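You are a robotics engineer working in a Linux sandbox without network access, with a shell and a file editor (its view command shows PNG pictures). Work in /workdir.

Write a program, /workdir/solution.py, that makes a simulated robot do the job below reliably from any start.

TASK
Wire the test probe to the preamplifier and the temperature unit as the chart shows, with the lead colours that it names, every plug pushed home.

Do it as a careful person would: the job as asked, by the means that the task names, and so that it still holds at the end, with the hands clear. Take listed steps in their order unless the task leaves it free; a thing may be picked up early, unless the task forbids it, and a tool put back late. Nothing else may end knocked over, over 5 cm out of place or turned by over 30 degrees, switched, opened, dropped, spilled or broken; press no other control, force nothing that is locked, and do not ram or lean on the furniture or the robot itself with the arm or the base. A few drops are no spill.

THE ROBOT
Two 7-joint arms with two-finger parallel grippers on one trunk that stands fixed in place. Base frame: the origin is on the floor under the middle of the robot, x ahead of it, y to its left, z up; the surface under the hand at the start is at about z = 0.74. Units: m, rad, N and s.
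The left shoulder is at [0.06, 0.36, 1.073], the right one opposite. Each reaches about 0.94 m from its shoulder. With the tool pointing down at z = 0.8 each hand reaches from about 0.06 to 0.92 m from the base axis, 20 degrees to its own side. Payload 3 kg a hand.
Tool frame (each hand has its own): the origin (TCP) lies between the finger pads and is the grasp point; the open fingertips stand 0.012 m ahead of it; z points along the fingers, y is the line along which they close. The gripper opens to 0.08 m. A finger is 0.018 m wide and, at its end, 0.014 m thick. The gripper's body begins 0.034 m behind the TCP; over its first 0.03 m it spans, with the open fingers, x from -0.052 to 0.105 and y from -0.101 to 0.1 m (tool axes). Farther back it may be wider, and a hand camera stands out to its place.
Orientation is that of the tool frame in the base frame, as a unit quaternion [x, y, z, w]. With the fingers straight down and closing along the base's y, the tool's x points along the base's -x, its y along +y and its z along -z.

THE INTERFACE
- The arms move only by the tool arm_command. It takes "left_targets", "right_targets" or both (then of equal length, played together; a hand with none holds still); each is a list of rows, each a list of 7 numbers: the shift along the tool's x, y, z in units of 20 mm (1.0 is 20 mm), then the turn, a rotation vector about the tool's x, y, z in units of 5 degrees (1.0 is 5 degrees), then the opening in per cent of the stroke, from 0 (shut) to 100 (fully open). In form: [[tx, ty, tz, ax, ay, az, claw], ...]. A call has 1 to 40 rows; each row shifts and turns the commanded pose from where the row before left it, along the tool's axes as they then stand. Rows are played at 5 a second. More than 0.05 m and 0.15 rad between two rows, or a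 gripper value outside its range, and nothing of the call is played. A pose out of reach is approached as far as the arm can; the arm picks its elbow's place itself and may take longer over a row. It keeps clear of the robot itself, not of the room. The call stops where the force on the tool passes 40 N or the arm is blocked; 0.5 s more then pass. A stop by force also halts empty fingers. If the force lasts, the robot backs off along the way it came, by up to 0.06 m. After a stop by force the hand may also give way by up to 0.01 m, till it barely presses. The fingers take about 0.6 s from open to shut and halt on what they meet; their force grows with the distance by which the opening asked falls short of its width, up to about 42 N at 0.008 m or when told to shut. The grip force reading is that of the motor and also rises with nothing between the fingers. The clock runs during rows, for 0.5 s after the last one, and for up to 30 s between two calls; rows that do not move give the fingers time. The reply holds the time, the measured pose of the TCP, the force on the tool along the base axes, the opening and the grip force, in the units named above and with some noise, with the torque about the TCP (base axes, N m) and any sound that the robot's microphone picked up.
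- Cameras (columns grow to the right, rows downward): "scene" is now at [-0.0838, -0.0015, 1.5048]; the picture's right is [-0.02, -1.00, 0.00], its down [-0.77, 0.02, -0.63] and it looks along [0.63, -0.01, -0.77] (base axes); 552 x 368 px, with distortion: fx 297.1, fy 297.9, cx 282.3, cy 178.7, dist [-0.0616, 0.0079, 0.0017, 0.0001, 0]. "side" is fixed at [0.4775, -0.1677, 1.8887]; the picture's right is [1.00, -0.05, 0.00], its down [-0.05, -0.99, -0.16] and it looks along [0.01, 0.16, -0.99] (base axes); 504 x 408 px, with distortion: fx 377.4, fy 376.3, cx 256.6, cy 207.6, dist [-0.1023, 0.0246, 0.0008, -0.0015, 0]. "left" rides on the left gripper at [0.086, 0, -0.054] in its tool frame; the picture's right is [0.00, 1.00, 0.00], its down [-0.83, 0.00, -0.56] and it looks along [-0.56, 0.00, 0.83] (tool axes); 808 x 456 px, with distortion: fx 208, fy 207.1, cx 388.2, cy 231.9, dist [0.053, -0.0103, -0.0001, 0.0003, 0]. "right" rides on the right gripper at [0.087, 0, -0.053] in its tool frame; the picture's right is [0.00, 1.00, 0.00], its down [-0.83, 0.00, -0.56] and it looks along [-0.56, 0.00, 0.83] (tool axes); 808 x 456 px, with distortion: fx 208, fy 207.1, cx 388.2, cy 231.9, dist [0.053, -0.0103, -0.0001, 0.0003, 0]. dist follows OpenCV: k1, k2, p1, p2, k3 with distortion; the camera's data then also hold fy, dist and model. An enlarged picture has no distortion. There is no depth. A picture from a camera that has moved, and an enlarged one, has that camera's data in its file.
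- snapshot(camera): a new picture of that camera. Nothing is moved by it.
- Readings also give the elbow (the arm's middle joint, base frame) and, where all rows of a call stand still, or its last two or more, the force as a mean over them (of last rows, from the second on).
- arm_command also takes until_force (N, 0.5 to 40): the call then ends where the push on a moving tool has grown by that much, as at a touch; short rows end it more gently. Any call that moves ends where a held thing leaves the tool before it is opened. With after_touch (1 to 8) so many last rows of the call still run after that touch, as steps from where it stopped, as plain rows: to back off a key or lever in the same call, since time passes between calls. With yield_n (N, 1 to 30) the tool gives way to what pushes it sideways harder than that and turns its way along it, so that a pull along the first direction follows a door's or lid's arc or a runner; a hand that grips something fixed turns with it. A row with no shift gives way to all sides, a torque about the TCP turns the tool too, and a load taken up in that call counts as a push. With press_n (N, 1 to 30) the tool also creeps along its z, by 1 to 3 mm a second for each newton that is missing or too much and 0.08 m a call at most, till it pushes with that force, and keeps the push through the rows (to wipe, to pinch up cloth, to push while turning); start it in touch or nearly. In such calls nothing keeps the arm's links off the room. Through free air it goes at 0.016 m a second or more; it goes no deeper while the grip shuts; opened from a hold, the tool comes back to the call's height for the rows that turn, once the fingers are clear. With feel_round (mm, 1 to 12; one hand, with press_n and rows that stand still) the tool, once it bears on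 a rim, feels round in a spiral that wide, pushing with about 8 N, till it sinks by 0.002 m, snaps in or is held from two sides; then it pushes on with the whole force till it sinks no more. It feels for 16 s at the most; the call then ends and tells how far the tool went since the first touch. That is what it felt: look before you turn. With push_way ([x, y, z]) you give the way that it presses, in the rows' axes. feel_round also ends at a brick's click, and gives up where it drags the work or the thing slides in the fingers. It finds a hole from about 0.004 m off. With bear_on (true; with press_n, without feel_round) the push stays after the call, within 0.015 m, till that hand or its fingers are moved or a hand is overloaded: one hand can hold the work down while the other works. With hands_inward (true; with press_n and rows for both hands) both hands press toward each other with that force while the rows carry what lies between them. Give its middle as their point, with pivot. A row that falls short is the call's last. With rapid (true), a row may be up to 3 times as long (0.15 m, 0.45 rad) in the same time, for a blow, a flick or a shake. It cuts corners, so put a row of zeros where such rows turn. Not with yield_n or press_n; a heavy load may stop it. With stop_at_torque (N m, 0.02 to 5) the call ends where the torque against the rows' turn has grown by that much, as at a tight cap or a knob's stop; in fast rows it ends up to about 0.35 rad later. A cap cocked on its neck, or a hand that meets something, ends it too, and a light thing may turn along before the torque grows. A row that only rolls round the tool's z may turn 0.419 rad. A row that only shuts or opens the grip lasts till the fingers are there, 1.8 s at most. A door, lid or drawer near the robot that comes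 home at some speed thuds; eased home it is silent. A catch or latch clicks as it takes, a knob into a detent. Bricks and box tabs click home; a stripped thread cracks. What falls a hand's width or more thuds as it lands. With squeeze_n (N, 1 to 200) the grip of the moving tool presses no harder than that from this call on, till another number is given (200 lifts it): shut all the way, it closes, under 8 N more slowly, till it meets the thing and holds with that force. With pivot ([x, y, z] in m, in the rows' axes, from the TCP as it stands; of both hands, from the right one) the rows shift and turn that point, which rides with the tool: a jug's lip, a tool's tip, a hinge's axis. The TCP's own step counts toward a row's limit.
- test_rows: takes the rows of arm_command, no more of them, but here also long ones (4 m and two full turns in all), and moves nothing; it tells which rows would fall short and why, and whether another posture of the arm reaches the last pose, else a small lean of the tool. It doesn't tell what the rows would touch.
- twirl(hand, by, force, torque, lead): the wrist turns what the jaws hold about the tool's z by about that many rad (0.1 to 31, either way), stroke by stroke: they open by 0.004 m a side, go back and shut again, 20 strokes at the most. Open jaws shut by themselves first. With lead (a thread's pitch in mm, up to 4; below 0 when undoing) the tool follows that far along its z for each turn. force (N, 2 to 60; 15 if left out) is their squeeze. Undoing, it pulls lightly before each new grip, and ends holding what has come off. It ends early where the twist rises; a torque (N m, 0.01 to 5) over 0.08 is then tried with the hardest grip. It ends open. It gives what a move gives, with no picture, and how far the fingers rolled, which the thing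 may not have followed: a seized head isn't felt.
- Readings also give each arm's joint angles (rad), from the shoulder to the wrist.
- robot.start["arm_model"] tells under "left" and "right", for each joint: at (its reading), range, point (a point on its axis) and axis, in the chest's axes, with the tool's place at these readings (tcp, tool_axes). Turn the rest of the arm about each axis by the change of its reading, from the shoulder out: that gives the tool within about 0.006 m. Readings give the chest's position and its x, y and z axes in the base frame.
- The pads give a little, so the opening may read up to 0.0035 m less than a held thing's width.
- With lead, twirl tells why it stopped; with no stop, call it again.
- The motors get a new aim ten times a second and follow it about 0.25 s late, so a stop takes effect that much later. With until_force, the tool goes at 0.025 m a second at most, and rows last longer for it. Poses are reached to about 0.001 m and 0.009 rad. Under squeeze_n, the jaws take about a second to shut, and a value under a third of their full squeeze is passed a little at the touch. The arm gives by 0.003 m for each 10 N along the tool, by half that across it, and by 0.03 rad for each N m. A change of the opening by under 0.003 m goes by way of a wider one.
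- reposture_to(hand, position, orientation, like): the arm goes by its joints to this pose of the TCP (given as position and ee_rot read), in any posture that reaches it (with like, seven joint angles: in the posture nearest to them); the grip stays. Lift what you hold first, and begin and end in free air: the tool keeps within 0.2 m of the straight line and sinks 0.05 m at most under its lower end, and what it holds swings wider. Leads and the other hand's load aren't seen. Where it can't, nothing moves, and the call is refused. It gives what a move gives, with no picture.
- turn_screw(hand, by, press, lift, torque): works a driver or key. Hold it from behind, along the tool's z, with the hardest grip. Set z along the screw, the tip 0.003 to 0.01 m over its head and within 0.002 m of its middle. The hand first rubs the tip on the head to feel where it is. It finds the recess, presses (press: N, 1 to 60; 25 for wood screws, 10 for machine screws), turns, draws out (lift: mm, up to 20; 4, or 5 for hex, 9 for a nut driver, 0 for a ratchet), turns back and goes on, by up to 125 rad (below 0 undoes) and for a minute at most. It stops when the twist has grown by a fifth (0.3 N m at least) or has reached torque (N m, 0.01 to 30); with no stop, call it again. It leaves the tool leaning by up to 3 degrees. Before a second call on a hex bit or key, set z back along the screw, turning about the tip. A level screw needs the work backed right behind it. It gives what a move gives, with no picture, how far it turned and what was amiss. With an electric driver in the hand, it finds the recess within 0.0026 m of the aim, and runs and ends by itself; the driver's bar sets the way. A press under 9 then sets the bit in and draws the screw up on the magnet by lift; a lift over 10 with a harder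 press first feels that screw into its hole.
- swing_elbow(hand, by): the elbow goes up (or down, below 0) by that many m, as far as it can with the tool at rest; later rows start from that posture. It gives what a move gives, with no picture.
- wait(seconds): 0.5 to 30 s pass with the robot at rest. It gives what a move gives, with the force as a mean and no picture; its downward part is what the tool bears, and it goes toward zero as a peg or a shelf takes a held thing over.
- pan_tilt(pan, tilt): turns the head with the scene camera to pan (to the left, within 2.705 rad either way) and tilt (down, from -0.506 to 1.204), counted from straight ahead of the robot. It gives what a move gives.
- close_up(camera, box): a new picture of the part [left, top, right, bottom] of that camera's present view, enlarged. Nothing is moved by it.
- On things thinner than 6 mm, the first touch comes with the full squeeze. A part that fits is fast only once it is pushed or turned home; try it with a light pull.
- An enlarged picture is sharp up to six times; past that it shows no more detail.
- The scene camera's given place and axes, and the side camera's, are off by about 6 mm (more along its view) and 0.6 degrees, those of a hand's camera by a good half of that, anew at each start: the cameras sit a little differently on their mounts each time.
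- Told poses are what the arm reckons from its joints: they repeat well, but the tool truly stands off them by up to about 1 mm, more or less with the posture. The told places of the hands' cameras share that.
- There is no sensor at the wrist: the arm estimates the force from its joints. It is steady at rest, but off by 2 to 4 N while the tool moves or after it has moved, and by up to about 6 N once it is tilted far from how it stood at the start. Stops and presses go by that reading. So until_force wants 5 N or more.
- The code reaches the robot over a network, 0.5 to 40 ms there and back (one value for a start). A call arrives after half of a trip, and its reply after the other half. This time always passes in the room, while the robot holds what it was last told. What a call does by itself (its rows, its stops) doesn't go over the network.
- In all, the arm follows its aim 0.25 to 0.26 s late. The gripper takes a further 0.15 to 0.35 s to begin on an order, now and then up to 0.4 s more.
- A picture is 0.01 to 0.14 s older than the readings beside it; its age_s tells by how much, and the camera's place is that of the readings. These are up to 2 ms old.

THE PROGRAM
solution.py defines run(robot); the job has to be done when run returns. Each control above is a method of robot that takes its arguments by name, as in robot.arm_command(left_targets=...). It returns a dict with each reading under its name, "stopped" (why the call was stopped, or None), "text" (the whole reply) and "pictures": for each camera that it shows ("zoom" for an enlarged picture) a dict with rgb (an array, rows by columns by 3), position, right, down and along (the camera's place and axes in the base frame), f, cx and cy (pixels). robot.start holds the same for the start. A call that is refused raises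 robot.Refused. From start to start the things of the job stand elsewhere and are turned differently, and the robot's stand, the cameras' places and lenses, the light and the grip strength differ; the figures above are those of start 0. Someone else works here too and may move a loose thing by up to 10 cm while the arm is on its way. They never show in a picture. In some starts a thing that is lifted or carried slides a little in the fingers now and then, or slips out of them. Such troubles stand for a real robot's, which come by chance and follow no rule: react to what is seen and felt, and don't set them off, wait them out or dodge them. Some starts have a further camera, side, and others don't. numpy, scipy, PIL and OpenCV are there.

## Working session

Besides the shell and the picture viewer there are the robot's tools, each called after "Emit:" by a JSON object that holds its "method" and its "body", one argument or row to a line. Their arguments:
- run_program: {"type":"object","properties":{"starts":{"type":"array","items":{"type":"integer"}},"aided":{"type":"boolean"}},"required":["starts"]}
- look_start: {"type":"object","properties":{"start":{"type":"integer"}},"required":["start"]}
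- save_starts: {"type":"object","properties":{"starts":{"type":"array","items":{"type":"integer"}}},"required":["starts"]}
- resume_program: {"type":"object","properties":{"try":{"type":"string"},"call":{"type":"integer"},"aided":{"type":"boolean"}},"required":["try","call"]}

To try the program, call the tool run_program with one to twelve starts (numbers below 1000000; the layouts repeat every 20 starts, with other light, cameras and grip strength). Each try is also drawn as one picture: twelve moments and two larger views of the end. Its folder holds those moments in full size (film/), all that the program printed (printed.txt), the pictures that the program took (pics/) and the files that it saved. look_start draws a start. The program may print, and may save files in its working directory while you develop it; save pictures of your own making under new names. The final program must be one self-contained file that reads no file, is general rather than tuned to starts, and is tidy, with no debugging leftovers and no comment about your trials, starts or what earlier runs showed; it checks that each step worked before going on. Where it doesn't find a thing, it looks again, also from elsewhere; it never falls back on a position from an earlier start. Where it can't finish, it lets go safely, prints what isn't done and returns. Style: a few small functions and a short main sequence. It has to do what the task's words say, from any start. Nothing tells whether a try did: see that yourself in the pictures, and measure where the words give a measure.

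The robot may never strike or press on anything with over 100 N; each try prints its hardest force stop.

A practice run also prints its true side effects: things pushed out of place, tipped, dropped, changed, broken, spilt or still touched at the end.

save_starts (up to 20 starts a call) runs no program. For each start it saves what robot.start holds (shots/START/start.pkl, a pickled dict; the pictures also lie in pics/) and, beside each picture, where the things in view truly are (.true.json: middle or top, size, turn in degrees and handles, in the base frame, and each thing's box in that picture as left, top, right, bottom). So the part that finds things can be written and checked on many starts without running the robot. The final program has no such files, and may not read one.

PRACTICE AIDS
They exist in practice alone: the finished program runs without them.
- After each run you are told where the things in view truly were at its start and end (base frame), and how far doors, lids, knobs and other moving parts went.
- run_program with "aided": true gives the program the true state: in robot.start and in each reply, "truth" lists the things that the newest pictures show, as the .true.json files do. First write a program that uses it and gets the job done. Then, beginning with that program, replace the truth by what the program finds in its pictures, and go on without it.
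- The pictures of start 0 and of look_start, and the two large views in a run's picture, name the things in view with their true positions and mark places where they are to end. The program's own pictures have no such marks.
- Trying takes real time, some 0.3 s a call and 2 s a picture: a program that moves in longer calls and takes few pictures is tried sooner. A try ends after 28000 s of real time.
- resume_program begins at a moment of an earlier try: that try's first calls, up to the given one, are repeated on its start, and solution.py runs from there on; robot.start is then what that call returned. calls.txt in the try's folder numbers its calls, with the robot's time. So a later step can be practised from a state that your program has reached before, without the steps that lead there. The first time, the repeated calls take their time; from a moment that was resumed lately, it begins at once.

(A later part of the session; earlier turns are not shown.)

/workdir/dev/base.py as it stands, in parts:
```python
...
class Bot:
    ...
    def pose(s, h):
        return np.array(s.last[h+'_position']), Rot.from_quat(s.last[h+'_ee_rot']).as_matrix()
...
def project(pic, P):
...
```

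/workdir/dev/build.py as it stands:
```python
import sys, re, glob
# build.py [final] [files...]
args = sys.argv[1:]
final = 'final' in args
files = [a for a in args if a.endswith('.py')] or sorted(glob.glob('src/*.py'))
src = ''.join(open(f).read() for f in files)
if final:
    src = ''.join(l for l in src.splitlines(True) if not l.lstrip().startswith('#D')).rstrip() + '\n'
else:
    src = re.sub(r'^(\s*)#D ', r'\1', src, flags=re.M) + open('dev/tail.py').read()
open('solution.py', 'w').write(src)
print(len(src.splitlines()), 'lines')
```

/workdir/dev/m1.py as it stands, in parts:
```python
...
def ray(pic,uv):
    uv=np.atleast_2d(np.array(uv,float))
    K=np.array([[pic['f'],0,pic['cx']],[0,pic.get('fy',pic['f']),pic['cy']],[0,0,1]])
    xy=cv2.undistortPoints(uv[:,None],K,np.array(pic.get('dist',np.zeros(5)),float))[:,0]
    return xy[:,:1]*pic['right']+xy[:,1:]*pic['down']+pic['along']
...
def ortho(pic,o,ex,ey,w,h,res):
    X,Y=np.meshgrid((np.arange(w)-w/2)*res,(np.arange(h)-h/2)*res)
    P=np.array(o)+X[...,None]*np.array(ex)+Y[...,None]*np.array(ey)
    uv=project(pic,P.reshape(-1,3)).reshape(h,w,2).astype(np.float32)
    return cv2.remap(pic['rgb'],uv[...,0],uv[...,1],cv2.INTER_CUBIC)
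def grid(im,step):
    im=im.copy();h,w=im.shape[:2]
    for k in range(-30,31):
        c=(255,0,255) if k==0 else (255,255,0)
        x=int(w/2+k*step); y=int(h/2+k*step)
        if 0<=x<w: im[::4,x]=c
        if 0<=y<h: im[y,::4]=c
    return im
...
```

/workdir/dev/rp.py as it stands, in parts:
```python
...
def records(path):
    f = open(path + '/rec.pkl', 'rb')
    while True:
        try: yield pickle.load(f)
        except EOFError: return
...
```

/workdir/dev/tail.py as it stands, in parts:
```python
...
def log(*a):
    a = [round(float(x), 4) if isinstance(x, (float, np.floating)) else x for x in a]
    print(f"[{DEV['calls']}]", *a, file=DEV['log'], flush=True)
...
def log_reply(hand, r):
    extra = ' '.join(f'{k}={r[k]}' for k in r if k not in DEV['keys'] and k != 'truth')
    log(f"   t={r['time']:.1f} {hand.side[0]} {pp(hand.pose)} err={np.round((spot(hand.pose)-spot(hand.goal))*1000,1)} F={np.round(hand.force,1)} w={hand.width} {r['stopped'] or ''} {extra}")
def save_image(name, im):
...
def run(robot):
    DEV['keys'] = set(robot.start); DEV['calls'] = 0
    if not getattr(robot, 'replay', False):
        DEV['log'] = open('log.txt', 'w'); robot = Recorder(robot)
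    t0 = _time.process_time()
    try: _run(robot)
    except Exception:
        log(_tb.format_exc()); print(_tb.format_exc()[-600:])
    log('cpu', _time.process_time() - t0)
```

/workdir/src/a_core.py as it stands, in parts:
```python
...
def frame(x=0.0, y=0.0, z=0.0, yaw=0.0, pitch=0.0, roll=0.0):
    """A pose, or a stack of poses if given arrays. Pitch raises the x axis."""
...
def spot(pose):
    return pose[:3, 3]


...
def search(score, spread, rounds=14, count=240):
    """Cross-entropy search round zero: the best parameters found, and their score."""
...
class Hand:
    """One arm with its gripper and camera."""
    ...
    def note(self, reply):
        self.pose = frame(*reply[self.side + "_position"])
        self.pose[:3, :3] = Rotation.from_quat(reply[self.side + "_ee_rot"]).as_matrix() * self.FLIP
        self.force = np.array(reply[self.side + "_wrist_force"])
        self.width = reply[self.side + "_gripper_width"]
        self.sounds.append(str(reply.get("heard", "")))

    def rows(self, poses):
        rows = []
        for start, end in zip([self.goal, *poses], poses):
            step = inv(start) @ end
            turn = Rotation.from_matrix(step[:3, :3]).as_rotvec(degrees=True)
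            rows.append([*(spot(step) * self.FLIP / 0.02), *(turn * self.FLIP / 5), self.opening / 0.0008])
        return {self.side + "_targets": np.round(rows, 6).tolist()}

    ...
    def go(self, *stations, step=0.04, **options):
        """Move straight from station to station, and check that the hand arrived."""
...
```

```bash
cd /workdir; sed -i "s/if not getattr(robot, 'replay', False):/if type(robot).__name__ != 'Replay':/" dev/tail.py; sed -i "s/if k not in DEV\['keys'\] and k != 'truth'/if k not in DEV['keys'] and k != 'truth' and 'allow a turn' not in k/; s/w={hand.width} {r/w={hand.width} q={np.round(r[hand.side+'_joint angles'],1).tolist()} {r/" dev/tail.py; python3 - <<'E'
import pickle, numpy as np
np.set_printoptions(precision=3,suppress=True,linewidth=200)
s=pickle.load(open('shots/0/start.pkl','rb'))
m=s['arm_model']
print(type(m), m.keys())
for k,v in m['left'].items():
    if isinstance(v,list) and isinstance(v[0],dict):
        for j in v: print(j)
    else: print(k,v)
zz=pickle.load(open('runs/008_start0/zz.pkl','rb'))
for z in zz: print(z['rgb'].shape,{k:v for k,v in z.items() if k not in('rgb','right','down','along')})
E
```

```text
<class 'dict'> dict_keys(['left', 'right'])
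at [0.35168, -0.07697, 0.0843, 2.13698, 0.00768, 1.08193, 0.43441]
range [[-2.86234, 2.86234], [-1.72788, 1.72788], [-2.86234, 2.86234], [0.10472, 3.03687], [-2.86234, 2.86234], [-0.57596, 3.12414], [-3.64774, 2.07694]]
point [[0.06, 0.36, 0.0], [0.06, 0.36, 0.0], [0.0372, 0.3684, 0.3151], [0.1118, 0.3336, 0.3214], [0.4545, 0.1748, 0.2136], [0.4545, 0.1748, 0.2136], [0.5343, 0.138, 0.1066]]
axis [[0.0, 0.0, -1.0], [0.3445, 0.9388, 0.0], [0.0721, -0.0265, -0.997], [0.422, 0.9066, 0.0065], [-0.8014, 0.3697, 0.4702], [0.4188, 0.9081, -0.0003], [0.0008, 0.0, 1.0]]
slides [False, False, False, False, False, False, False]
tcp [0.5342, 0.138, 0.0066]
tool_axes [[-1.0, -0.0024, 0.0008], [-0.0024, 1.0, 0.0], [-0.0008, 0.0, -1.0]]
(456, 808, 3) {'position': array([0.408, 0.135, 1.066]), 'f': 208.0, 'cx': 388.2, 'cy': 231.9, 'fy': 207.1, 'dist': array([ 0.053, -0.01 , -0.   ,  0.   ,  0.   ]), 'model': 'radial', 'age_s': 0.082}
(455, 808, 3) {'position': array([0.408, 0.135, 1.066]), 'f': 613.3, 'cx': 404.7, 'cy': 508.7, 'age_s': 0.102}
(455, 808, 3) {'position': array([0.408, 0.135, 1.066]), 'f': 203.4, 'cx': 378.2, 'cy': 232.9, 'age_s': 0.112}
(455, 808, 3) {'position': array([0.408, 0.135, 1.066]), 'f': 1257.5, 'cx': 526.9, 'cy': 787.9, 'age_s': 0.108}
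(455, 808, 3) {'position': array([0.408, 0.135, 1.066]), 'f': 494.3, 'cx': -70.2, 'cy': 481.7, 'age_s': 0.095}
```

View /workdir/runs/008_start15/film.png

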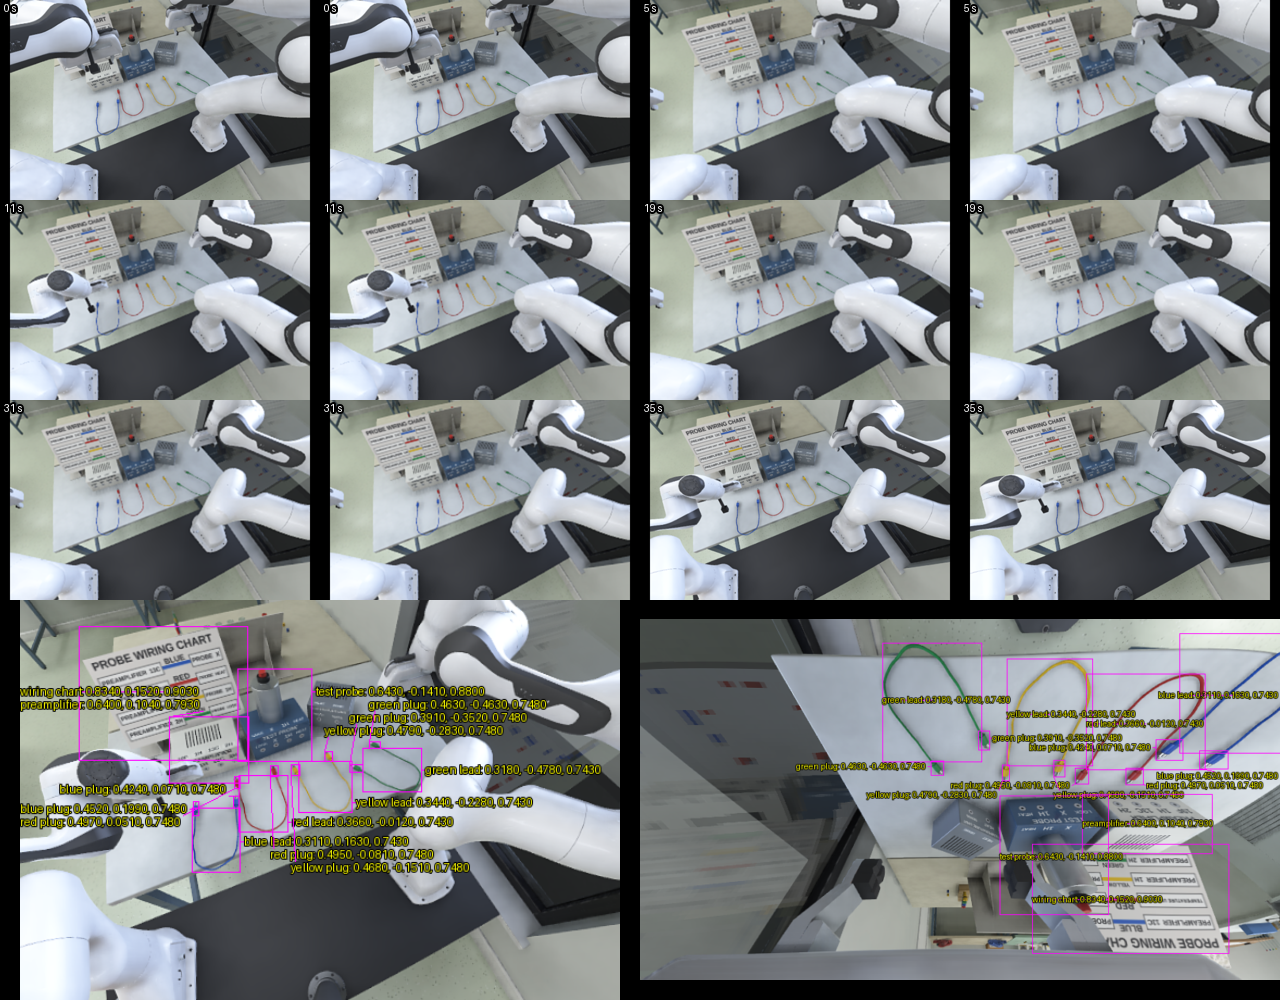

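```bash
cd /workdir; python3 - <<'E'
import sys; sys.path.insert(0,'dev')
from m1 import *
zz=pickle.load(open('runs/008_start0/zz.pkl','rb'))
s=zz[0]
for z in zz[1:]:
    h,w=z['rgb'].shape[:2]
    uv=np.stack(np.meshgrid(np.arange(w),np.arange(h)),-1).reshape(-1,2)
    m=project(s,s['position']+ray(z,uv)).reshape(h,w,2).astype(np.float32)
    a=cv2.remap(s['rgb'].mean(2).astype(np.float32),m,None,cv2.INTER_CUBIC)
    k=z['f']/208
    b=cv2.GaussianBlur(z['rgb'].mean(2).astype(np.float32),(0,0),0.6*k)
    W=np.eye(2,3,dtype=np.float32)
    cc,W=cv2.findTransformECC(a,b,W,cv2.MOTION_AFFINE)
    c=np.array([w/2,h/2,1]); print(round(k,2),cc,(W@c-c[:2]),(W@c-c[:2])/k,W[:,:2].ravel())
E
cat > dev/x2.py <<'E'

def run(robot):
    hands = [Hand(robot, 'left'), Hand(robot, 'right')]
    for hand in hands:
        hand.go(frame(0.36, hand.pose[1, 3], 1.12))
        hand.go(frame(0.36, 0.44 * hand.outward, 1.08, pitch=0))
    hand = hands[0]
    home = hand.goal
    texts = {}
    for yaw in (0, -30, 30, -60, 60):
        log('yaw', yaw)
        for x in (0.68, 0.6, 0.52, 0.46, 0.41, 0.36):
            line = ''
            for y in (0.44, 0.34, 0.24, 0.14, 0.04, -0.06, -0.16, -0.26, -0.36):
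                g = frame(x, y, 0.755, yaw, 23); up = frame(z=0.11) @ g
                r = robot.test_rows(**hand.rows([up, g, up, home]))
                k = [k for k in r if 'fall short' in k]
                t = r[k[0]] if k else ''
                line += (t.split('(')[0].replace('row', '').replace(' ', '').replace(',', '') or '.').ljust(6)
                texts[yaw, x, y] = r['text']
            log(x, line)
    _pickle.dump(texts, open('texts.pkl', 'wb'))
E
python3 dev/build.py src/a_core.py src/b_boxes.py dev/x2.py
```

```text
2.95 0.9708515587201781 [0.86729382 0.70731596] [0.29414172 0.23988541] [ 9.9966449e-01 -1.4101868e-03 -2.1243226e-04  9.9867564e-01]
0.98 0.6731325740739754 [0.0913653  0.01818366] [0.09343157 0.01859489] [ 9.9981338e-01  2.0886137e-05 -1.7330114e-04  9.9907613e-01]
6.05 0.9652247672511326 [2.05416203 9.58440013] [0.33977392 1.58533219] [ 1.0171179  -0.00198079 -0.04843753  1.0373685 ]
2.38 0.9757172975152909 [0.41472956 0.58278012] [0.17451699 0.24523218] [ 9.9956125e-01  3.7205542e-04 -4.6269961e-05  9.9858123e-01]
422 lines
```

Emit:
{"method": "run_program", "body": {
  "starts": [8],
  "aided": true
}}

```text
start 8: the program ran to its end; ended at 17 s after 274 calls; force stops 0; side effects: none; picture: runs/009_start8/film.png
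truly, at the start (base frame, m): blue lead middle [0.4, 0.164, 0.744]; blue plug middle [0.533, 0.2, 0.748], turned -104.0 degrees; blue plug middle [0.521, 0.072, 0.748], turned -103.0 degrees; red lead middle [0.484, 0.158, 0.743]; red plug middle [0.619, 0.208, 0.748], turned -100.0 degrees; red plug middle [0.605, 0.076, 0.748], turned -96.0 degrees; yellow lead middle [0.441, -0.039, 0.743]; yellow plug middle [0.572, 0.025, 0.748], turned -91.0 degrees; yellow plug middle [0.57, -0.107, 0.748], turned -91.0 degrees; green lead middle [0.471, -0.335, 0.743]; green plug middle [0.575, -0.232, 0.748], turned -72.0 degrees; green plug middle [0.615, -0.357, 0.748], turned -72.0 degrees; preamplifier middle [0.754, 0.231, 0.793], turned -87.0 degrees; test probe middle [0.766, -0.03, 0.88], turned -92.0 degrees; temperature unit middle [0.813, -0.252, 0.793], turned -89.0 degrees
truly, at the end (base frame, m): blue lead middle [0.4, 0.164, 0.744]; blue plug middle [0.533, 0.2, 0.748], turned -104.0 degrees; blue plug middle [0.521, 0.072, 0.748], turned -103.0 degrees; red lead middle [0.484, 0.158, 0.743]; red plug middle [0.619, 0.208, 0.748], turned -100.0 degrees; red plug middle [0.605, 0.076, 0.748], turned -96.0 degrees; yellow lead middle [0.441, -0.039, 0.743]; yellow plug middle [0.572, 0.025, 0.748], turned -91.0 degrees; yellow plug middle [0.57, -0.107, 0.748], turned -91.0 degrees; green lead middle [0.471, -0.335, 0.743]; green plug middle [0.575, -0.232, 0.748], turned -72.0 degrees; green plug middle [0.615, -0.357, 0.748], turned -72.0 degrees
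```

```bash
cd /workdir; cut -c1-200 runs/009_start8/log.txt; python3 - <<'E'
import pickle,collections,re
t=pickle.load(open('runs/009_start8/texts.pkl','rb'))
c=collections.defaultdict(list)
for k,v in t.items(): c[re.sub(r'-?[0-9]+\.[0-9]+','#',v)[:420]].append(k)
for v,k in sorted(c.items(),key=lambda kv:-len(kv[1]))[:12]: print(len(k),k[0],repr(v))
E
```

```text
[1]    t=1.4 l (0.3601 0.1646 1.1191 y0.1 p0.2 r-0.0) err=[ 0.1 -0.6 -0.9] F=[-0.1  0.1 -1. ] w=0.0802 q=[0.4, -0.6, 0.2, 2.5, 0.1, 1.2, 0.5]  
[2]    t=3.4 l (0.3596 0.4395 1.0797 y0.0 p-0.0 r-0.3) err=[-0.4 -0.5 -0.3] F=[-2.4  0.3  0.2] w=0.0802 q=[0.1, -0.8, -0.3, 2.7, -0.2, 1.2, -0.0]  
[3]    t=4.7 r (0.3604 -0.2044 1.1199 y-0.0 p0.2 r0.1) err=[ 0.4  0.1 -0.1] F=[0.9 0.3 1. ] w=0.0802 q=[0.3, -0.7, 0.2, 2.6, 0.1, 1.3, 0.4]  
[4]    t=6.5 r (0.3589 -0.4399 1.0797 y0.1 p-0.1 r0.2) err=[-1.1  0.1 -0.3] F=[0.2 1.1 0.3] w=0.0802 q=[0.0, -0.8, -0.2, 2.7, -0.2, 1.2, -0.1]  
[4] yaw 0
[13] 0.68 .     .     .     .     .     .     .     123   1234  
[22] 0.6 .     .     .     .     .     .     .     .     1234  
[31] 0.52 .     .     .     .     .     .     .     .     123   
[40] 0.46 .     .     .     .     .     .     .     .     1234  
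[49] 0.41 .     .     .     .     .     .     .     .     1234  
[58] 0.36 14    1234  124   .     .     .     .     .     .     
[58] yaw -30
[67] 0.68 .     .     .     .     .     .     .     23    1234  
[76] 0.6 .     .     .     .     .     .     .     .     123   
[85] 0.52 .     .     .     .     .     .     .     .     .     
[94] 0.46 .     .     .     .     .     .     .     .     13    
[103] 0.41 .     .     .     .     .     .     .     .     .     
[112] 0.36 .     1234  124   .     .     .     .     .     .     
[112] yaw 30
[121] 0.68 .     .     .     .     .     .     .     1234  1234  
[130] 0.6 .     .     .     .     .     .     .     123   1234  
[139] 0.52 .     .     .     .     .     .     .     .     123   
[148] 0.46 .     .     .     .     .     .     .     .     1234  
[157] 0.41 .     .     .     .     .     .     .     .     1234  
[166] 0.36 14    124   .     .     .     .     .     .     .     
[166] yaw -60
[175] 0.68 .     .     .     .     .     .     .     23    1234  
[184] 0.6 .     .     .     .     .     .     .     .     123   
[193] 0.52 .     .     .     .     .     .     .     .     .     
[202] 0.46 .     .     .     .     .     .     .     .     .     
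[211] 0.41 .     .     .     .     .     .     .     .     .     
[220] 0.36 .     .     .     .     .     .     .     .     .     
[220] yaw 60
[229] 0.68 .     .     .     .     .     .     123   1234  1234  
[238] 0.6 .     .     .     .     .     .     .     123   1234  
[247] 0.52 .     .     .     .     .     .     .     23    1234  
[256] 0.46 .     .     .     .     .     .     .     134   1234  
[265] 0.41 .     .     .     .     .     .     .     123   1234  
[274] 0.36 .     .     .     .     .     .     .     13    1234  
[274] cpu 0.5687
230 (0, 0.68, 0.44) 'every row is in reach'
11 (0, 0.68, -0.36) 'left hand would fall short: row 1, 2, 3, 4 (row 1: the arm is stretched; short by # m and # rad; another posture of the arm reaches the last pose)'
7 (0, 0.68, -0.26) 'left hand would fall short: row 1, 2, 3 (row 1: the arm is stretched; short by # m and # rad; another posture of the arm reaches the last pose)'
7 (0, 0.46, -0.36) 'left hand would fall short: row 1, 2, 3, 4 (row 1: the arm would meet the other arm; short by # m and # rad; another posture of the arm reaches the last pose)'
2 (0, 0.52, -0.36) 'left hand would fall short: row 1, 2, 3 (row 1: the arm would meet the other arm; short by # m and # rad; another posture of the arm reaches the last pose)'
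2 (0, 0.36, 0.44) 'left hand would fall short: row 1, 4 (row 1: joint 4 at its end (1 is at the shoulder); short by # m and # rad; another posture of the arm reaches the last pose)'
2 (-30, 0.68, -0.26) 'left hand would fall short: row 2, 3 (row 2: the arm is stretched; short by # m and # rad; another posture of the arm reaches the last pose)'
2 (-30, 0.46, -0.36) 'left hand would fall short: row 1, 3 (row 1: the arm would meet the other arm; short by # m and # rad; another posture of the arm reaches the last pose)'
1 (0, 0.36, 0.34) 'left hand would fall short: row 1, 2, 3, 4 (row 1: joint 2, 4 at its end (1 is at the shoulder); short by # m and # rad; another posture of the arm reaches the last pose)'
1 (0, 0.36, 0.24) "left hand would fall short: row 1, 2, 4 (row 1: the arm would meet the robot's body; short by # m and # rad; another posture of the arm reaches the last pose)"
1 (-30, 0.36, 0.34) 'left hand would fall short: row 1, 2, 3, 4 (row 1: joint 4 at its end (1 is at the shoulder); short by # m and # rad; another posture of the arm reaches the last pose)'
1 (-30, 0.36, 0.24) 'left hand would fall short: row 1, 2, 4 (row 1: joint 4 at its end (1 is at the shoulder); short by # m and # rad; another posture of the arm reaches the last pose)'
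```

```bash
cd /workdir; cat > dev/x3.py <<'E'

def run(robot):
    hands = [Hand(robot, 'left'), Hand(robot, 'right')]
    for hand in hands:
        hand.go(frame(0.36, hand.pose[1, 3], 1.12))
        hand.go(frame(0.38, 0.44 * hand.outward, 1.08, pitch=0))
    hand = hands[0]
    home = hand.goal
    q0 = robot.wait(seconds=0.5)['left_joint angles']
    for yaw, x, y in product((0, -35, 35), (0.5, 0.44, 0.39, 0.35), (0.42, 0.3, 0.18, 0.04, -0.12)):
        g = frame(x, y, 0.785, yaw, 23); up = frame(x, y, 0.88, yaw, 23)
        ys = 0.27 if y > 0.2 else 0.03
        front = frame(0.49, ys, 0.9, 0, 23); ins = frame(0.535, ys, 0.792, 0, 23)
        r = robot.test_rows(**hand.rows([up, g, up, front, ins, front, home]))
        log('CASE', yaw, x, y, r['text'][:200])
        try:
            hand.go(up, g)
            hand.go(up, front, ins)
            hand.go(front, home)
        except Snag as e:
            log('SNAG', e)
        try:
            r = robot.reposture_to(hand='left', position=spot(home).tolist(), orientation=[0, 1, 0, 0], like=q0)
            hand.note(r); hand.goal = home; log_reply(hand, r)
        except robot.Refused as e:
            log('REFUSED', e)
E
python3 dev/build.py src/a_core.py src/b_boxes.py dev/x3.py
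```

```text
426 lines
```

Emit:
{"method": "run_program", "body": {
  "starts": [8],
  "aided": true
}}

```text
start 8: the program ran to its end; ended at 743 s after 292 calls; force stops 0; side effects: none; picture: runs/010_start8/film.png
truly, at the start (base frame, m): blue lead middle [0.4, 0.164, 0.744]; blue plug middle [0.533, 0.2, 0.748], turned -104.0 degrees; blue plug middle [0.521, 0.072, 0.748], turned -103.0 degrees; red lead middle [0.484, 0.158, 0.743]; red plug middle [0.619, 0.208, 0.748], turned -100.0 degrees; red plug middle [0.605, 0.076, 0.748], turned -96.0 degrees; yellow lead middle [0.441, -0.039, 0.743]; yellow plug middle [0.572, 0.025, 0.748], turned -91.0 degrees; yellow plug middle [0.57, -0.107, 0.748], turned -91.0 degrees; green lead middle [0.471, -0.335, 0.743]; green plug middle [0.575, -0.232, 0.748], turned -72.0 degrees; green plug middle [0.615, -0.357, 0.748], turned -72.0 degrees; preamplifier middle [0.754, 0.231, 0.793], turned -87.0 degrees; test probe middle [0.766, -0.03, 0.88], turned -92.0 degrees; temperature unit middle [0.813, -0.252, 0.793], turned -89.0 degrees
truly, at the end (base frame, m): blue lead middle [0.4, 0.164, 0.744]; blue plug middle [0.533, 0.2, 0.748], turned -104.0 degrees; blue plug middle [0.521, 0.072, 0.748], turned -103.0 degrees; red lead middle [0.484, 0.158, 0.743]; red plug middle [0.619, 0.208, 0.748], turned -100.0 degrees; red plug middle [0.605, 0.076, 0.748], turned -96.0 degrees; yellow lead middle [0.441, -0.039, 0.743]; yellow plug middle [0.572, 0.025, 0.748], turned -91.0 degrees; yellow plug middle [0.57, -0.107, 0.748], turned -91.0 degrees; green lead middle [0.471, -0.335, 0.743]; green plug middle [0.575, -0.232, 0.748], turned -72.0 degrees; green plug middle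 [0.615, -0.357, 0.748], turned -72.0 degrees
```

```bash
cd /workdir; python3 - <<'E'
import re
L=open('runs/010_start8/log.txt').read().split('CASE')[1:]
for c in L:
    ls=c.split('\n'); head=ls[0].replace('every row is in reach','ok').replace('left hand would fall short:','')[:70]
    qs=[re.search(r'q=\[(.*?)\]',l).group(1).replace(' ','').split(',') for l in ls[1:] if 'q=[' in l]
    errs=[max(abs(float(x)) for x in re.search(r'err=\[(.*?)\]',l).group(1).split()) for l in ls[1:] if 'q=[' in l]
    bad=[re.sub(r'.*\((row.*?);.*',r'\1',l)[:60] for l in ls[1:] if 'out of reach, app' in l or 'REFUSED' in l]
    print(head,'|',' | '.join(','.join(q[3:]) for q in qs[:3]),'e',max(errs),bad if bad else '')
E
```

```text
 0 0.5 0.42 ok | 2.4,2.2,0.2,-2.0 | 2.4,1.9,0.2,-1.3 | 2.7,0.5,1.3,-0.7 e 0.9 
 0 0.5 0.3 ok | 2.4,-2.2,0.2,2.1 | 2.4,-1.9,0.2,1.8 | 2.7,-0.1,1.2,-0.2 e 1.0 
 0 0.5 0.18 ok | 2.4,-1.9,0.2,2.1 | 2.1,-1.3,0.3,1.8 | 2.7,-0.1,1.2,-0.1 e 0.8 
 0 0.5 0.04 ok | 2.2,-1.4,0.2,1.9 | 2.2,-1.2,0.3,1.7 | 2.7,-0.2,1.2,-0.1 e 1.1 
 0 0.5 -0.12 ok | 1.9,-1.0,0.5,1.7 | 2.2,-1.2,0.2,1.7 | 2.7,-0.2,1.2,-0.0 e 0.7 
 0 0.44 0.42 ok | 2.9,-0.4,-0.6,0.2 | 2.6,-0.5,-0.3,0.7 | 2.6,-0.7,1.5,0.4 e 0.6 
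 0 0.44 0.3 ok | 2.9,-0.4,-0.6,0.7 | 2.4,1.9,0.4,-1.2 | 2.7,0.5,1.3,-0.7 e 0.7 
 0 0.44 0.18 ok | 2.6,-2.0,0.5,2.1 | 2.1,-1.6,0.6,1.8 | 2.6,-0.8,1.6,0.5 e 0.3 
 0 0.44 0.04 ok | 2.4,-1.7,0.5,2.1 | 2.1,-1.5,0.5,1.8 | 2.7,0.0,1.2,-0.3 e 1.2 
 0 0.44 -0.12 ok | 2.0,-1.2,0.5,1.9 | 2.2,-1.3,0.3,1.7 | 2.7,-0.2,1.2,-0.1 e 1.1 
 0 0.39 0.42 ok | 2.8,2.3,0.5,-1.9 | 2.4,1.9,0.3,-1.2 | 2.7,0.5,1.3,-0.7 e 0.6 
 0 0.39 0.3 ok | 2.8,2.3,0.5,-1.3 | 2.4,1.9,0.4,-1.1 | 2.7,0.5,1.3,-0.7 e 0.5 
 0 0.39 0.18 ok | 2.7,2.1,0.5,-0.7 | 2.1,1.5,0.5,-0.2 | 2.7,0.5,1.3,-0.7 e 0.6 
 0 0.39 0.04 ok | 2.5,1.7,0.4,-0.2 | 2.1,1.5,0.5,-0.2 | 2.7,0.5,1.3,-0.7 e 1.0 
 0 0.39 -0.12 ok | 2.1,-1.3,0.6,2.0 | 2.1,-1.4,0.3,1.8 | 2.7,-0.1,1.2,-0.1 e 1.1 
 0 0.35 0.42  row 1, 2, 3, 4 (row 1: joint 4 at its end (1 is at the s | 3.0,-1.1,0.9,0.5 | 2.7,-0.2,1.2,-0.1 e 171.5 ["row 4: the arm would meet the robot's body"]
 0 0.35 0.3  row 1, 2, 3 (row 1: joint 2, 4 at its end (1 is at the sh | 3.0,1.5,1.6,-0.8 | 2.7,-0.2,1.2,-0.1 e 162.1 ['row 5: joint 2, 4 at its end (1 is at the shoulder)']
 0 0.35 0.18 ok | 2.8,2.1,0.5,-0.6 | 2.1,1.5,0.5,-0.2 | 2.7,0.5,1.3,-0.7 e 0.7 
 0 0.35 0.04 ok | 2.5,1.7,0.5,-0.1 | 2.1,1.6,0.6,-0.2 | 2.7,0.5,1.3,-0.7 e 1.2 
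 0 0.35 -0.12 ok | 2.2,-1.2,0.5,2.1 | 2.2,-1.2,0.3,1.7 | 2.7,-0.2,1.2,-0.1 e 0.9 
 -35 0.5 0.42 ok | 2.5,1.8,0.7,-2.2 | 2.4,1.9,0.3,-1.2 | 2.7,0.5,1.3,-0.7 e 0.5 
 -35 0.5 0.3 ok | 2.5,1.9,0.5,-2.1 | 2.4,1.9,0.2,-1.3 | 2.7,0.5,1.3,-0.7 e 0.7 
 -35 0.5 0.18 ok | 2.3,2.0,0.1,-2.0 | 2.2,0.9,0.1,0.0 | 2.7,0.5,1.3,-0.7 e 0.7 
 -35 0.5 0.04 ok | 2.4,-0.0,-0.2,0.1 | 2.3,0.0,0.0,0.8 | 2.6,-0.8,1.5,0.5 e 1.0 
 -35 0.5 -0.12 ok | 2.0,-0.5,0.0,0.7 | 2.2,-0.7,0.1,1.3 | 2.7,-0.5,1.3,0.2 e 0.7 
 -35 0.44 0.42 ok | 2.9,0.2,-0.3,-1.3 | 2.4,1.9,0.4,-1.1 | 2.7,0.5,1.3,-0.7 e 0.6 
 -35 0.44 0.3 ok | 2.9,0.4,-0.5,-1.0 | 2.3,-2.0,0.1,2.0 | 2.7,-0.2,1.2,-0.0 e 0.8 
 -35 0.44 0.18 ok | 2.8,0.6,-0.5,-0.9 | 2.8,0.5,-0.1,-0.4 | 2.7,-0.2,1.2,-0.1 e 127.2 ['row 4: joint 1 at its end (1 is at the shoulder)']
 -35 0.44 0.04 ok | 2.5,-0.6,-0.3,0.7 | 2.2,-0.7,0.1,1.4 | 2.7,-0.5,1.3,0.2 e 0.8 
 -35 0.44 -0.12 ok | 2.1,-0.9,0.0,1.1 | 2.2,-0.9,0.1,1.5 | 2.7,-0.4,1.2,0.1 e 0.7 
 -35 0.39 0.42 ok | 2.7,2.0,0.3,-2.7 | 2.6,-0.4,-0.3,0.6 | 2.7,-0.0,1.2,-0.2 e 0.6 
 -35 0.39 0.3 ok | 2.7,2.5,0.2,-2.9 | 2.6,-0.4,-0.3,0.7 | 2.7,-0.0,1.2,-0.2 e 0.7 
 -35 0.39 0.18 ok | 2.9,-0.2,-0.6,-0.0 | 2.3,0.4,0.0,0.5 | 2.7,0.2,1.2,-0.4 e 1.1 
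 -35 0.39 0.04 ok | 2.4,-2.1,0.2,1.9 | 2.1,-1.4,0.4,1.8 | 2.7,-0.1,1.2,-0.2 e 1.0 
 -35 0.39 -0.12 ok | 2.1,-1.3,0.1,1.5 | 2.2,-1.1,0.2,1.6 | 2.7,-0.3,1.2,0.0 e 1.1 
 -35 0.35 0.42  row 1, 3 (row 1: joint 4 at its end (1 is at the shoul | 3.0,1.6,1.3,-1.8 | 2.7,-0.2,1.2,-0.1 e 124.1 ['row 6: joint 4 at its end (1 is at the shoulder)']
 -35 0.35 0.3  row 1, 2, 3 (row 1: joint 4 at its end (1 is at the sho | 3.0,1.5,1.6,-1.3 | 2.7,-0.2,1.2,-0.1 e 157.8 ['row 5: joint 4 at its end (1 is at the shoulder)']
 -35 0.35 0.18 ok | 2.8,2.3,0.6,-1.6 | 2.1,1.5,0.5,-0.2 | 2.7,0.5,1.3,-0.7 e 0.8 
 -35 0.35 0.04 ok | 2.7,-0.5,-0.5,0.9 | 2.3,0.1,0.0,0.7 | 2.6,-0.8,1.5,0.5 e 1.2 
 -35 0.35 -0.12 ok | 2.2,-1.5,0.2,1.7 | 2.2,-1.2,0.2,1.7 | 2.7,-0.2,1.2,-0.0 e 1.0 
 35 0.5 0.42 ok | 2.5,-1.9,0.4,2.1 | 2.4,-1.9,0.4,1.7 | 2.7,-0.2,1.2,-0.0 e 0.8 
 35 0.5 0.3 ok | 2.6,-0.7,-0.2,1.6 | 2.6,-0.5,-0.3,0.7 | 2.6,-0.7,1.4,0.4 e 0.7 
 35 0.5 0.18 ok | 2.5,-1.0,0.2,2.1 | 2.2,-0.9,0.1,1.5 | 2.7,-0.5,1.3,0.2 e 0.8 
 35 0.5 0.04 ok | 2.2,-0.9,0.4,2.1 | 2.2,-1.1,0.2,1.6 | 2.7,-0.4,1.2,0.1 e 0.7 
 35 0.5 -0.12 ok | 1.8,-0.8,0.8,2.1 | 2.2,-1.2,0.2,1.7 | 2.7,-0.3,1.2,-0.0 e 0.8 
 35 0.44 0.42 ok | 2.7,-2.1,0.6,2.1 | 2.4,-1.9,0.5,1.6 | 2.6,-0.7,1.5,0.4 e 1.0 
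 35 0.44 0.3 ok | 2.6,1.9,0.4,-0.3 | 2.4,1.9,0.5,-1.1 | 2.7,0.6,1.3,-0.8 e 0.7 
 35 0.44 0.18 ok | 2.6,1.5,0.4,0.3 | 2.1,1.4,0.4,-0.2 | 2.7,0.4,1.2,-0.6 e 0.8 
 35 0.44 0.04 ok | 2.4,-0.7,0.3,2.1 | 2.2,-0.6,0.1,1.3 | 2.7,-0.6,1.3,0.3 e 0.6 
 35 0.44 -0.12 ok | 1.9,-0.6,0.7,2.1 | 2.2,-0.8,0.1,1.5 | 2.7,-0.5,1.3,0.2 e 1.2 
 35 0.39 0.42 ok | 2.8,2.2,0.4,-0.9 | 2.4,1.9,0.4,-1.2 | 2.7,0.5,1.3,-0.7 e 0.8 
 35 0.39 0.3 ok | 2.8,1.9,0.5,-0.2 | 2.4,1.9,0.5,-1.1 | 2.7,0.6,1.3,-0.8 e 1.1 
 35 0.39 0.18 ok | 2.8,-0.6,-0.0,1.9 | 2.1,-1.6,0.7,1.8 | 2.6,-0.8,1.6,0.5 e 0.8 
 35 0.39 0.04 ok | 2.4,1.1,0.5,0.9 | 2.2,1.1,0.2,-0.1 | 2.7,0.3,1.2,-0.6 e 0.8 
 35 0.39 -0.12 ok | 2.0,-0.5,0.6,2.1 | 2.2,-0.6,0.0,1.2 | 2.7,-0.6,1.3,0.3 e 1.0 
 35 0.35 0.42  row 1, 2, 3, 4 (row 1: joint 2, 4 at its end (1 is at t | 3.0,1.6,1.5,-0.6 | 2.7,-0.2,1.2,-0.0 e 151.0 ['row 5: joint 2, 4 at its end (1 is at the shoulder)']
 35 0.35 0.3  row 1, 2, 3, 4 (row 1: joint 4 at its end (1 is at the s | 3.0,-1.1,1.0,1.2 | 2.7,-0.2,1.2,-0.1 e 169.9 ["row 5: the arm would meet the robot's body"]
 35 0.35 0.18 ok | 2.8,1.6,0.6,0.4 | 2.1,1.5,0.5,-0.2 | 2.7,0.5,1.3,-0.7 e 1.2 
 35 0.35 0.04 ok | 2.5,1.2,0.6,0.9 | 2.2,1.3,0.3,-0.1 | 2.7,0.4,1.2,-0.6 e 0.9 
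 35 0.35 -0.12 ok | 2.1,-0.4,0.6,2.1 | 2.3,-0.4,0.0,1.1 | 2.6,-0.7,1.4,0.4 e 0.8 
```

```bash
cd /workdir; python3 - <<'E'
import sys; sys.path.insert(0,'dev')
from m1 import *
from rp import records
E=[(r['left_elbow'],r['left_position']) for n,k,r in records('runs/010_start8') if 'left_elbow' in r]
E=np.array(E); i=np.argsort(-E[:,0,1])[:12]; print(E[i].round(2).reshape(-1,6)); print(E[:,0].min(0),E[:,0].max(0))
ims=[]
for st in (0,1,3,12,15,18,9,16):
    s=pickle.load(open(f'shots/{st}/start.pkl','rb'))
    for cam in ('right',):
        im=ortho(s['pictures'][cam],[0.5,-0.5,0.74],[0,-1,0],[-1,0,0],400,400,0.003)
        im2=ortho(s['pictures']['side'],[0.5,-0.5,0.74],[0,-1,0],[-1,0,0],400,400,0.003)
        ims.append(grid(im2,33.333))
cv2.imwrite('v/m.png',np.vstack([np.hstack(ims[:4]),np.hstack(ims[4:])])[...,::-1])
E
```

```text
[[-0.06  0.62  1.23  0.38  0.44  1.08]
 [-0.06  0.62  1.23  0.38  0.44  1.08]
 [-0.07  0.61  1.24  0.38  0.44  1.08]
 [-0.07  0.61  1.24  0.38  0.44  1.08]
 [-0.07  0.6   1.26  0.38  0.44  1.08]
 [-0.08  0.59  1.26  0.38  0.44  1.08]
 [-0.06  0.58  1.28  0.36  0.35  0.95]
 [-0.08  0.57  1.28  0.38  0.44  1.08]
 [-0.09  0.56  1.28  0.38  0.44  1.08]
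 [ 0.16  0.56  1.31  0.44  0.42  0.79]
 [-0.13  0.54  1.27  0.36  0.43  0.96]
 [-0.09  0.53  1.3   0.38  0.44  1.08]]
[-0.128   0.0398  1.0379] [0.3282 0.6228 1.399 ]
```

View /workdir/v/m.png

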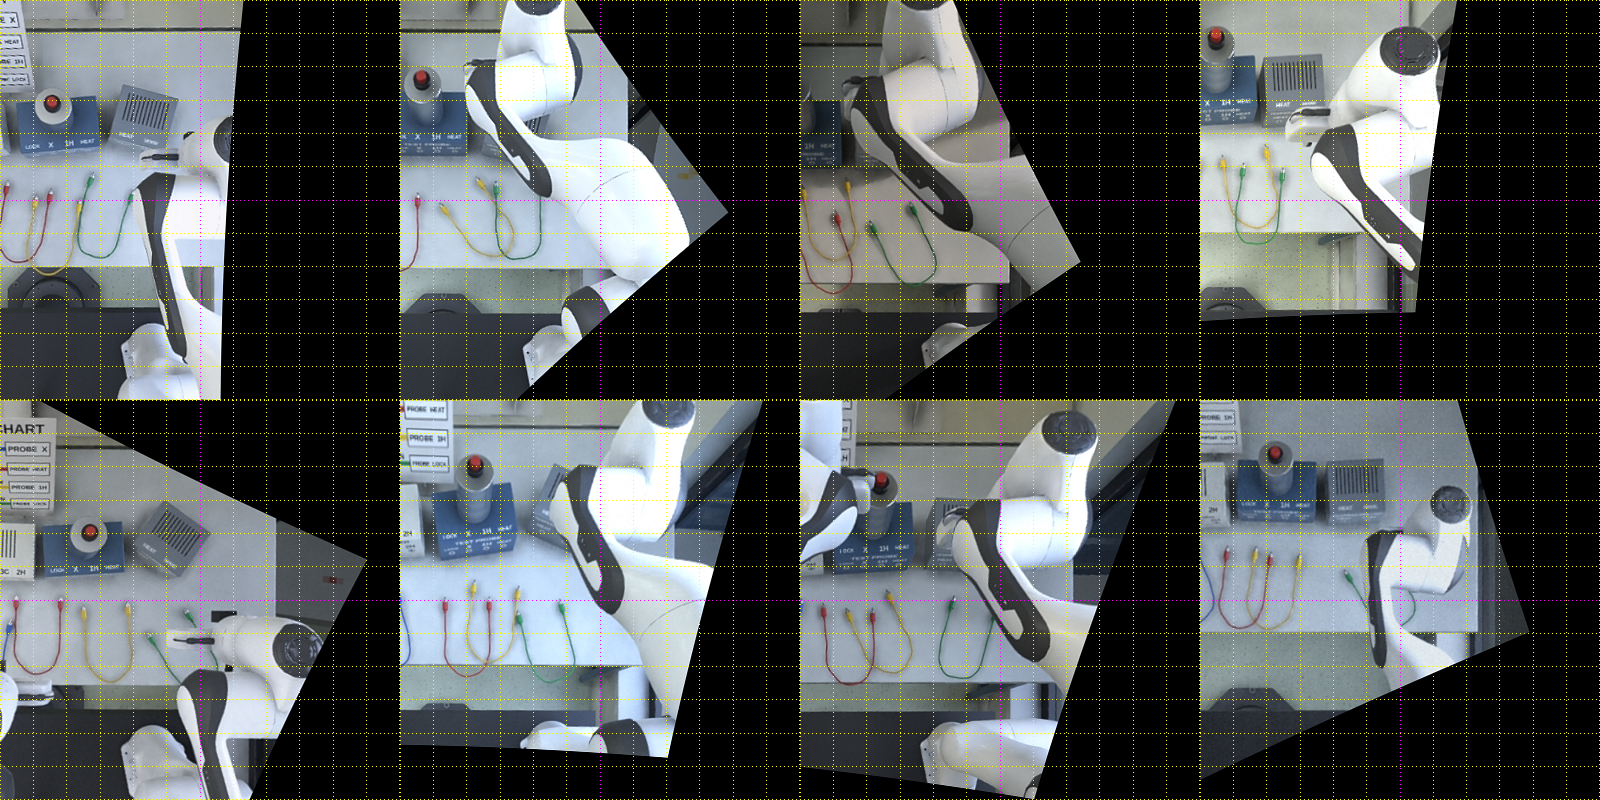

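```bash
cd /workdir; python3 - <<'E'
import sys; sys.path.insert(0,'dev')
from m1 import *
ims=[]
for st in (3,8,1,5):
    s=pickle.load(open(f'shots/{st}/start.pkl','rb'))
    im=ortho(s['pictures']['scene'],[0.7,-0.7,0.0],[0,-1,0],[-1,0,0],450,600,0.004)
    ims.append(grid(((im/255.)**0.6*255).astype(np.uint8),25))
top=np.hstack(ims)
b=[cv2.resize(((pickle.load(open(f'shots/{st}/start.pkl','rb'))['pictures'][c]['rgb']/255.)**0.6*255).astype(np.uint8),(900,540)) for st,c in ((3,'scene'),(3,'right'))]
cv2.imwrite('v/m.png',np.vstack([top,np.hstack(b)])[...,::-1])
E
```

```text
(no output)
```

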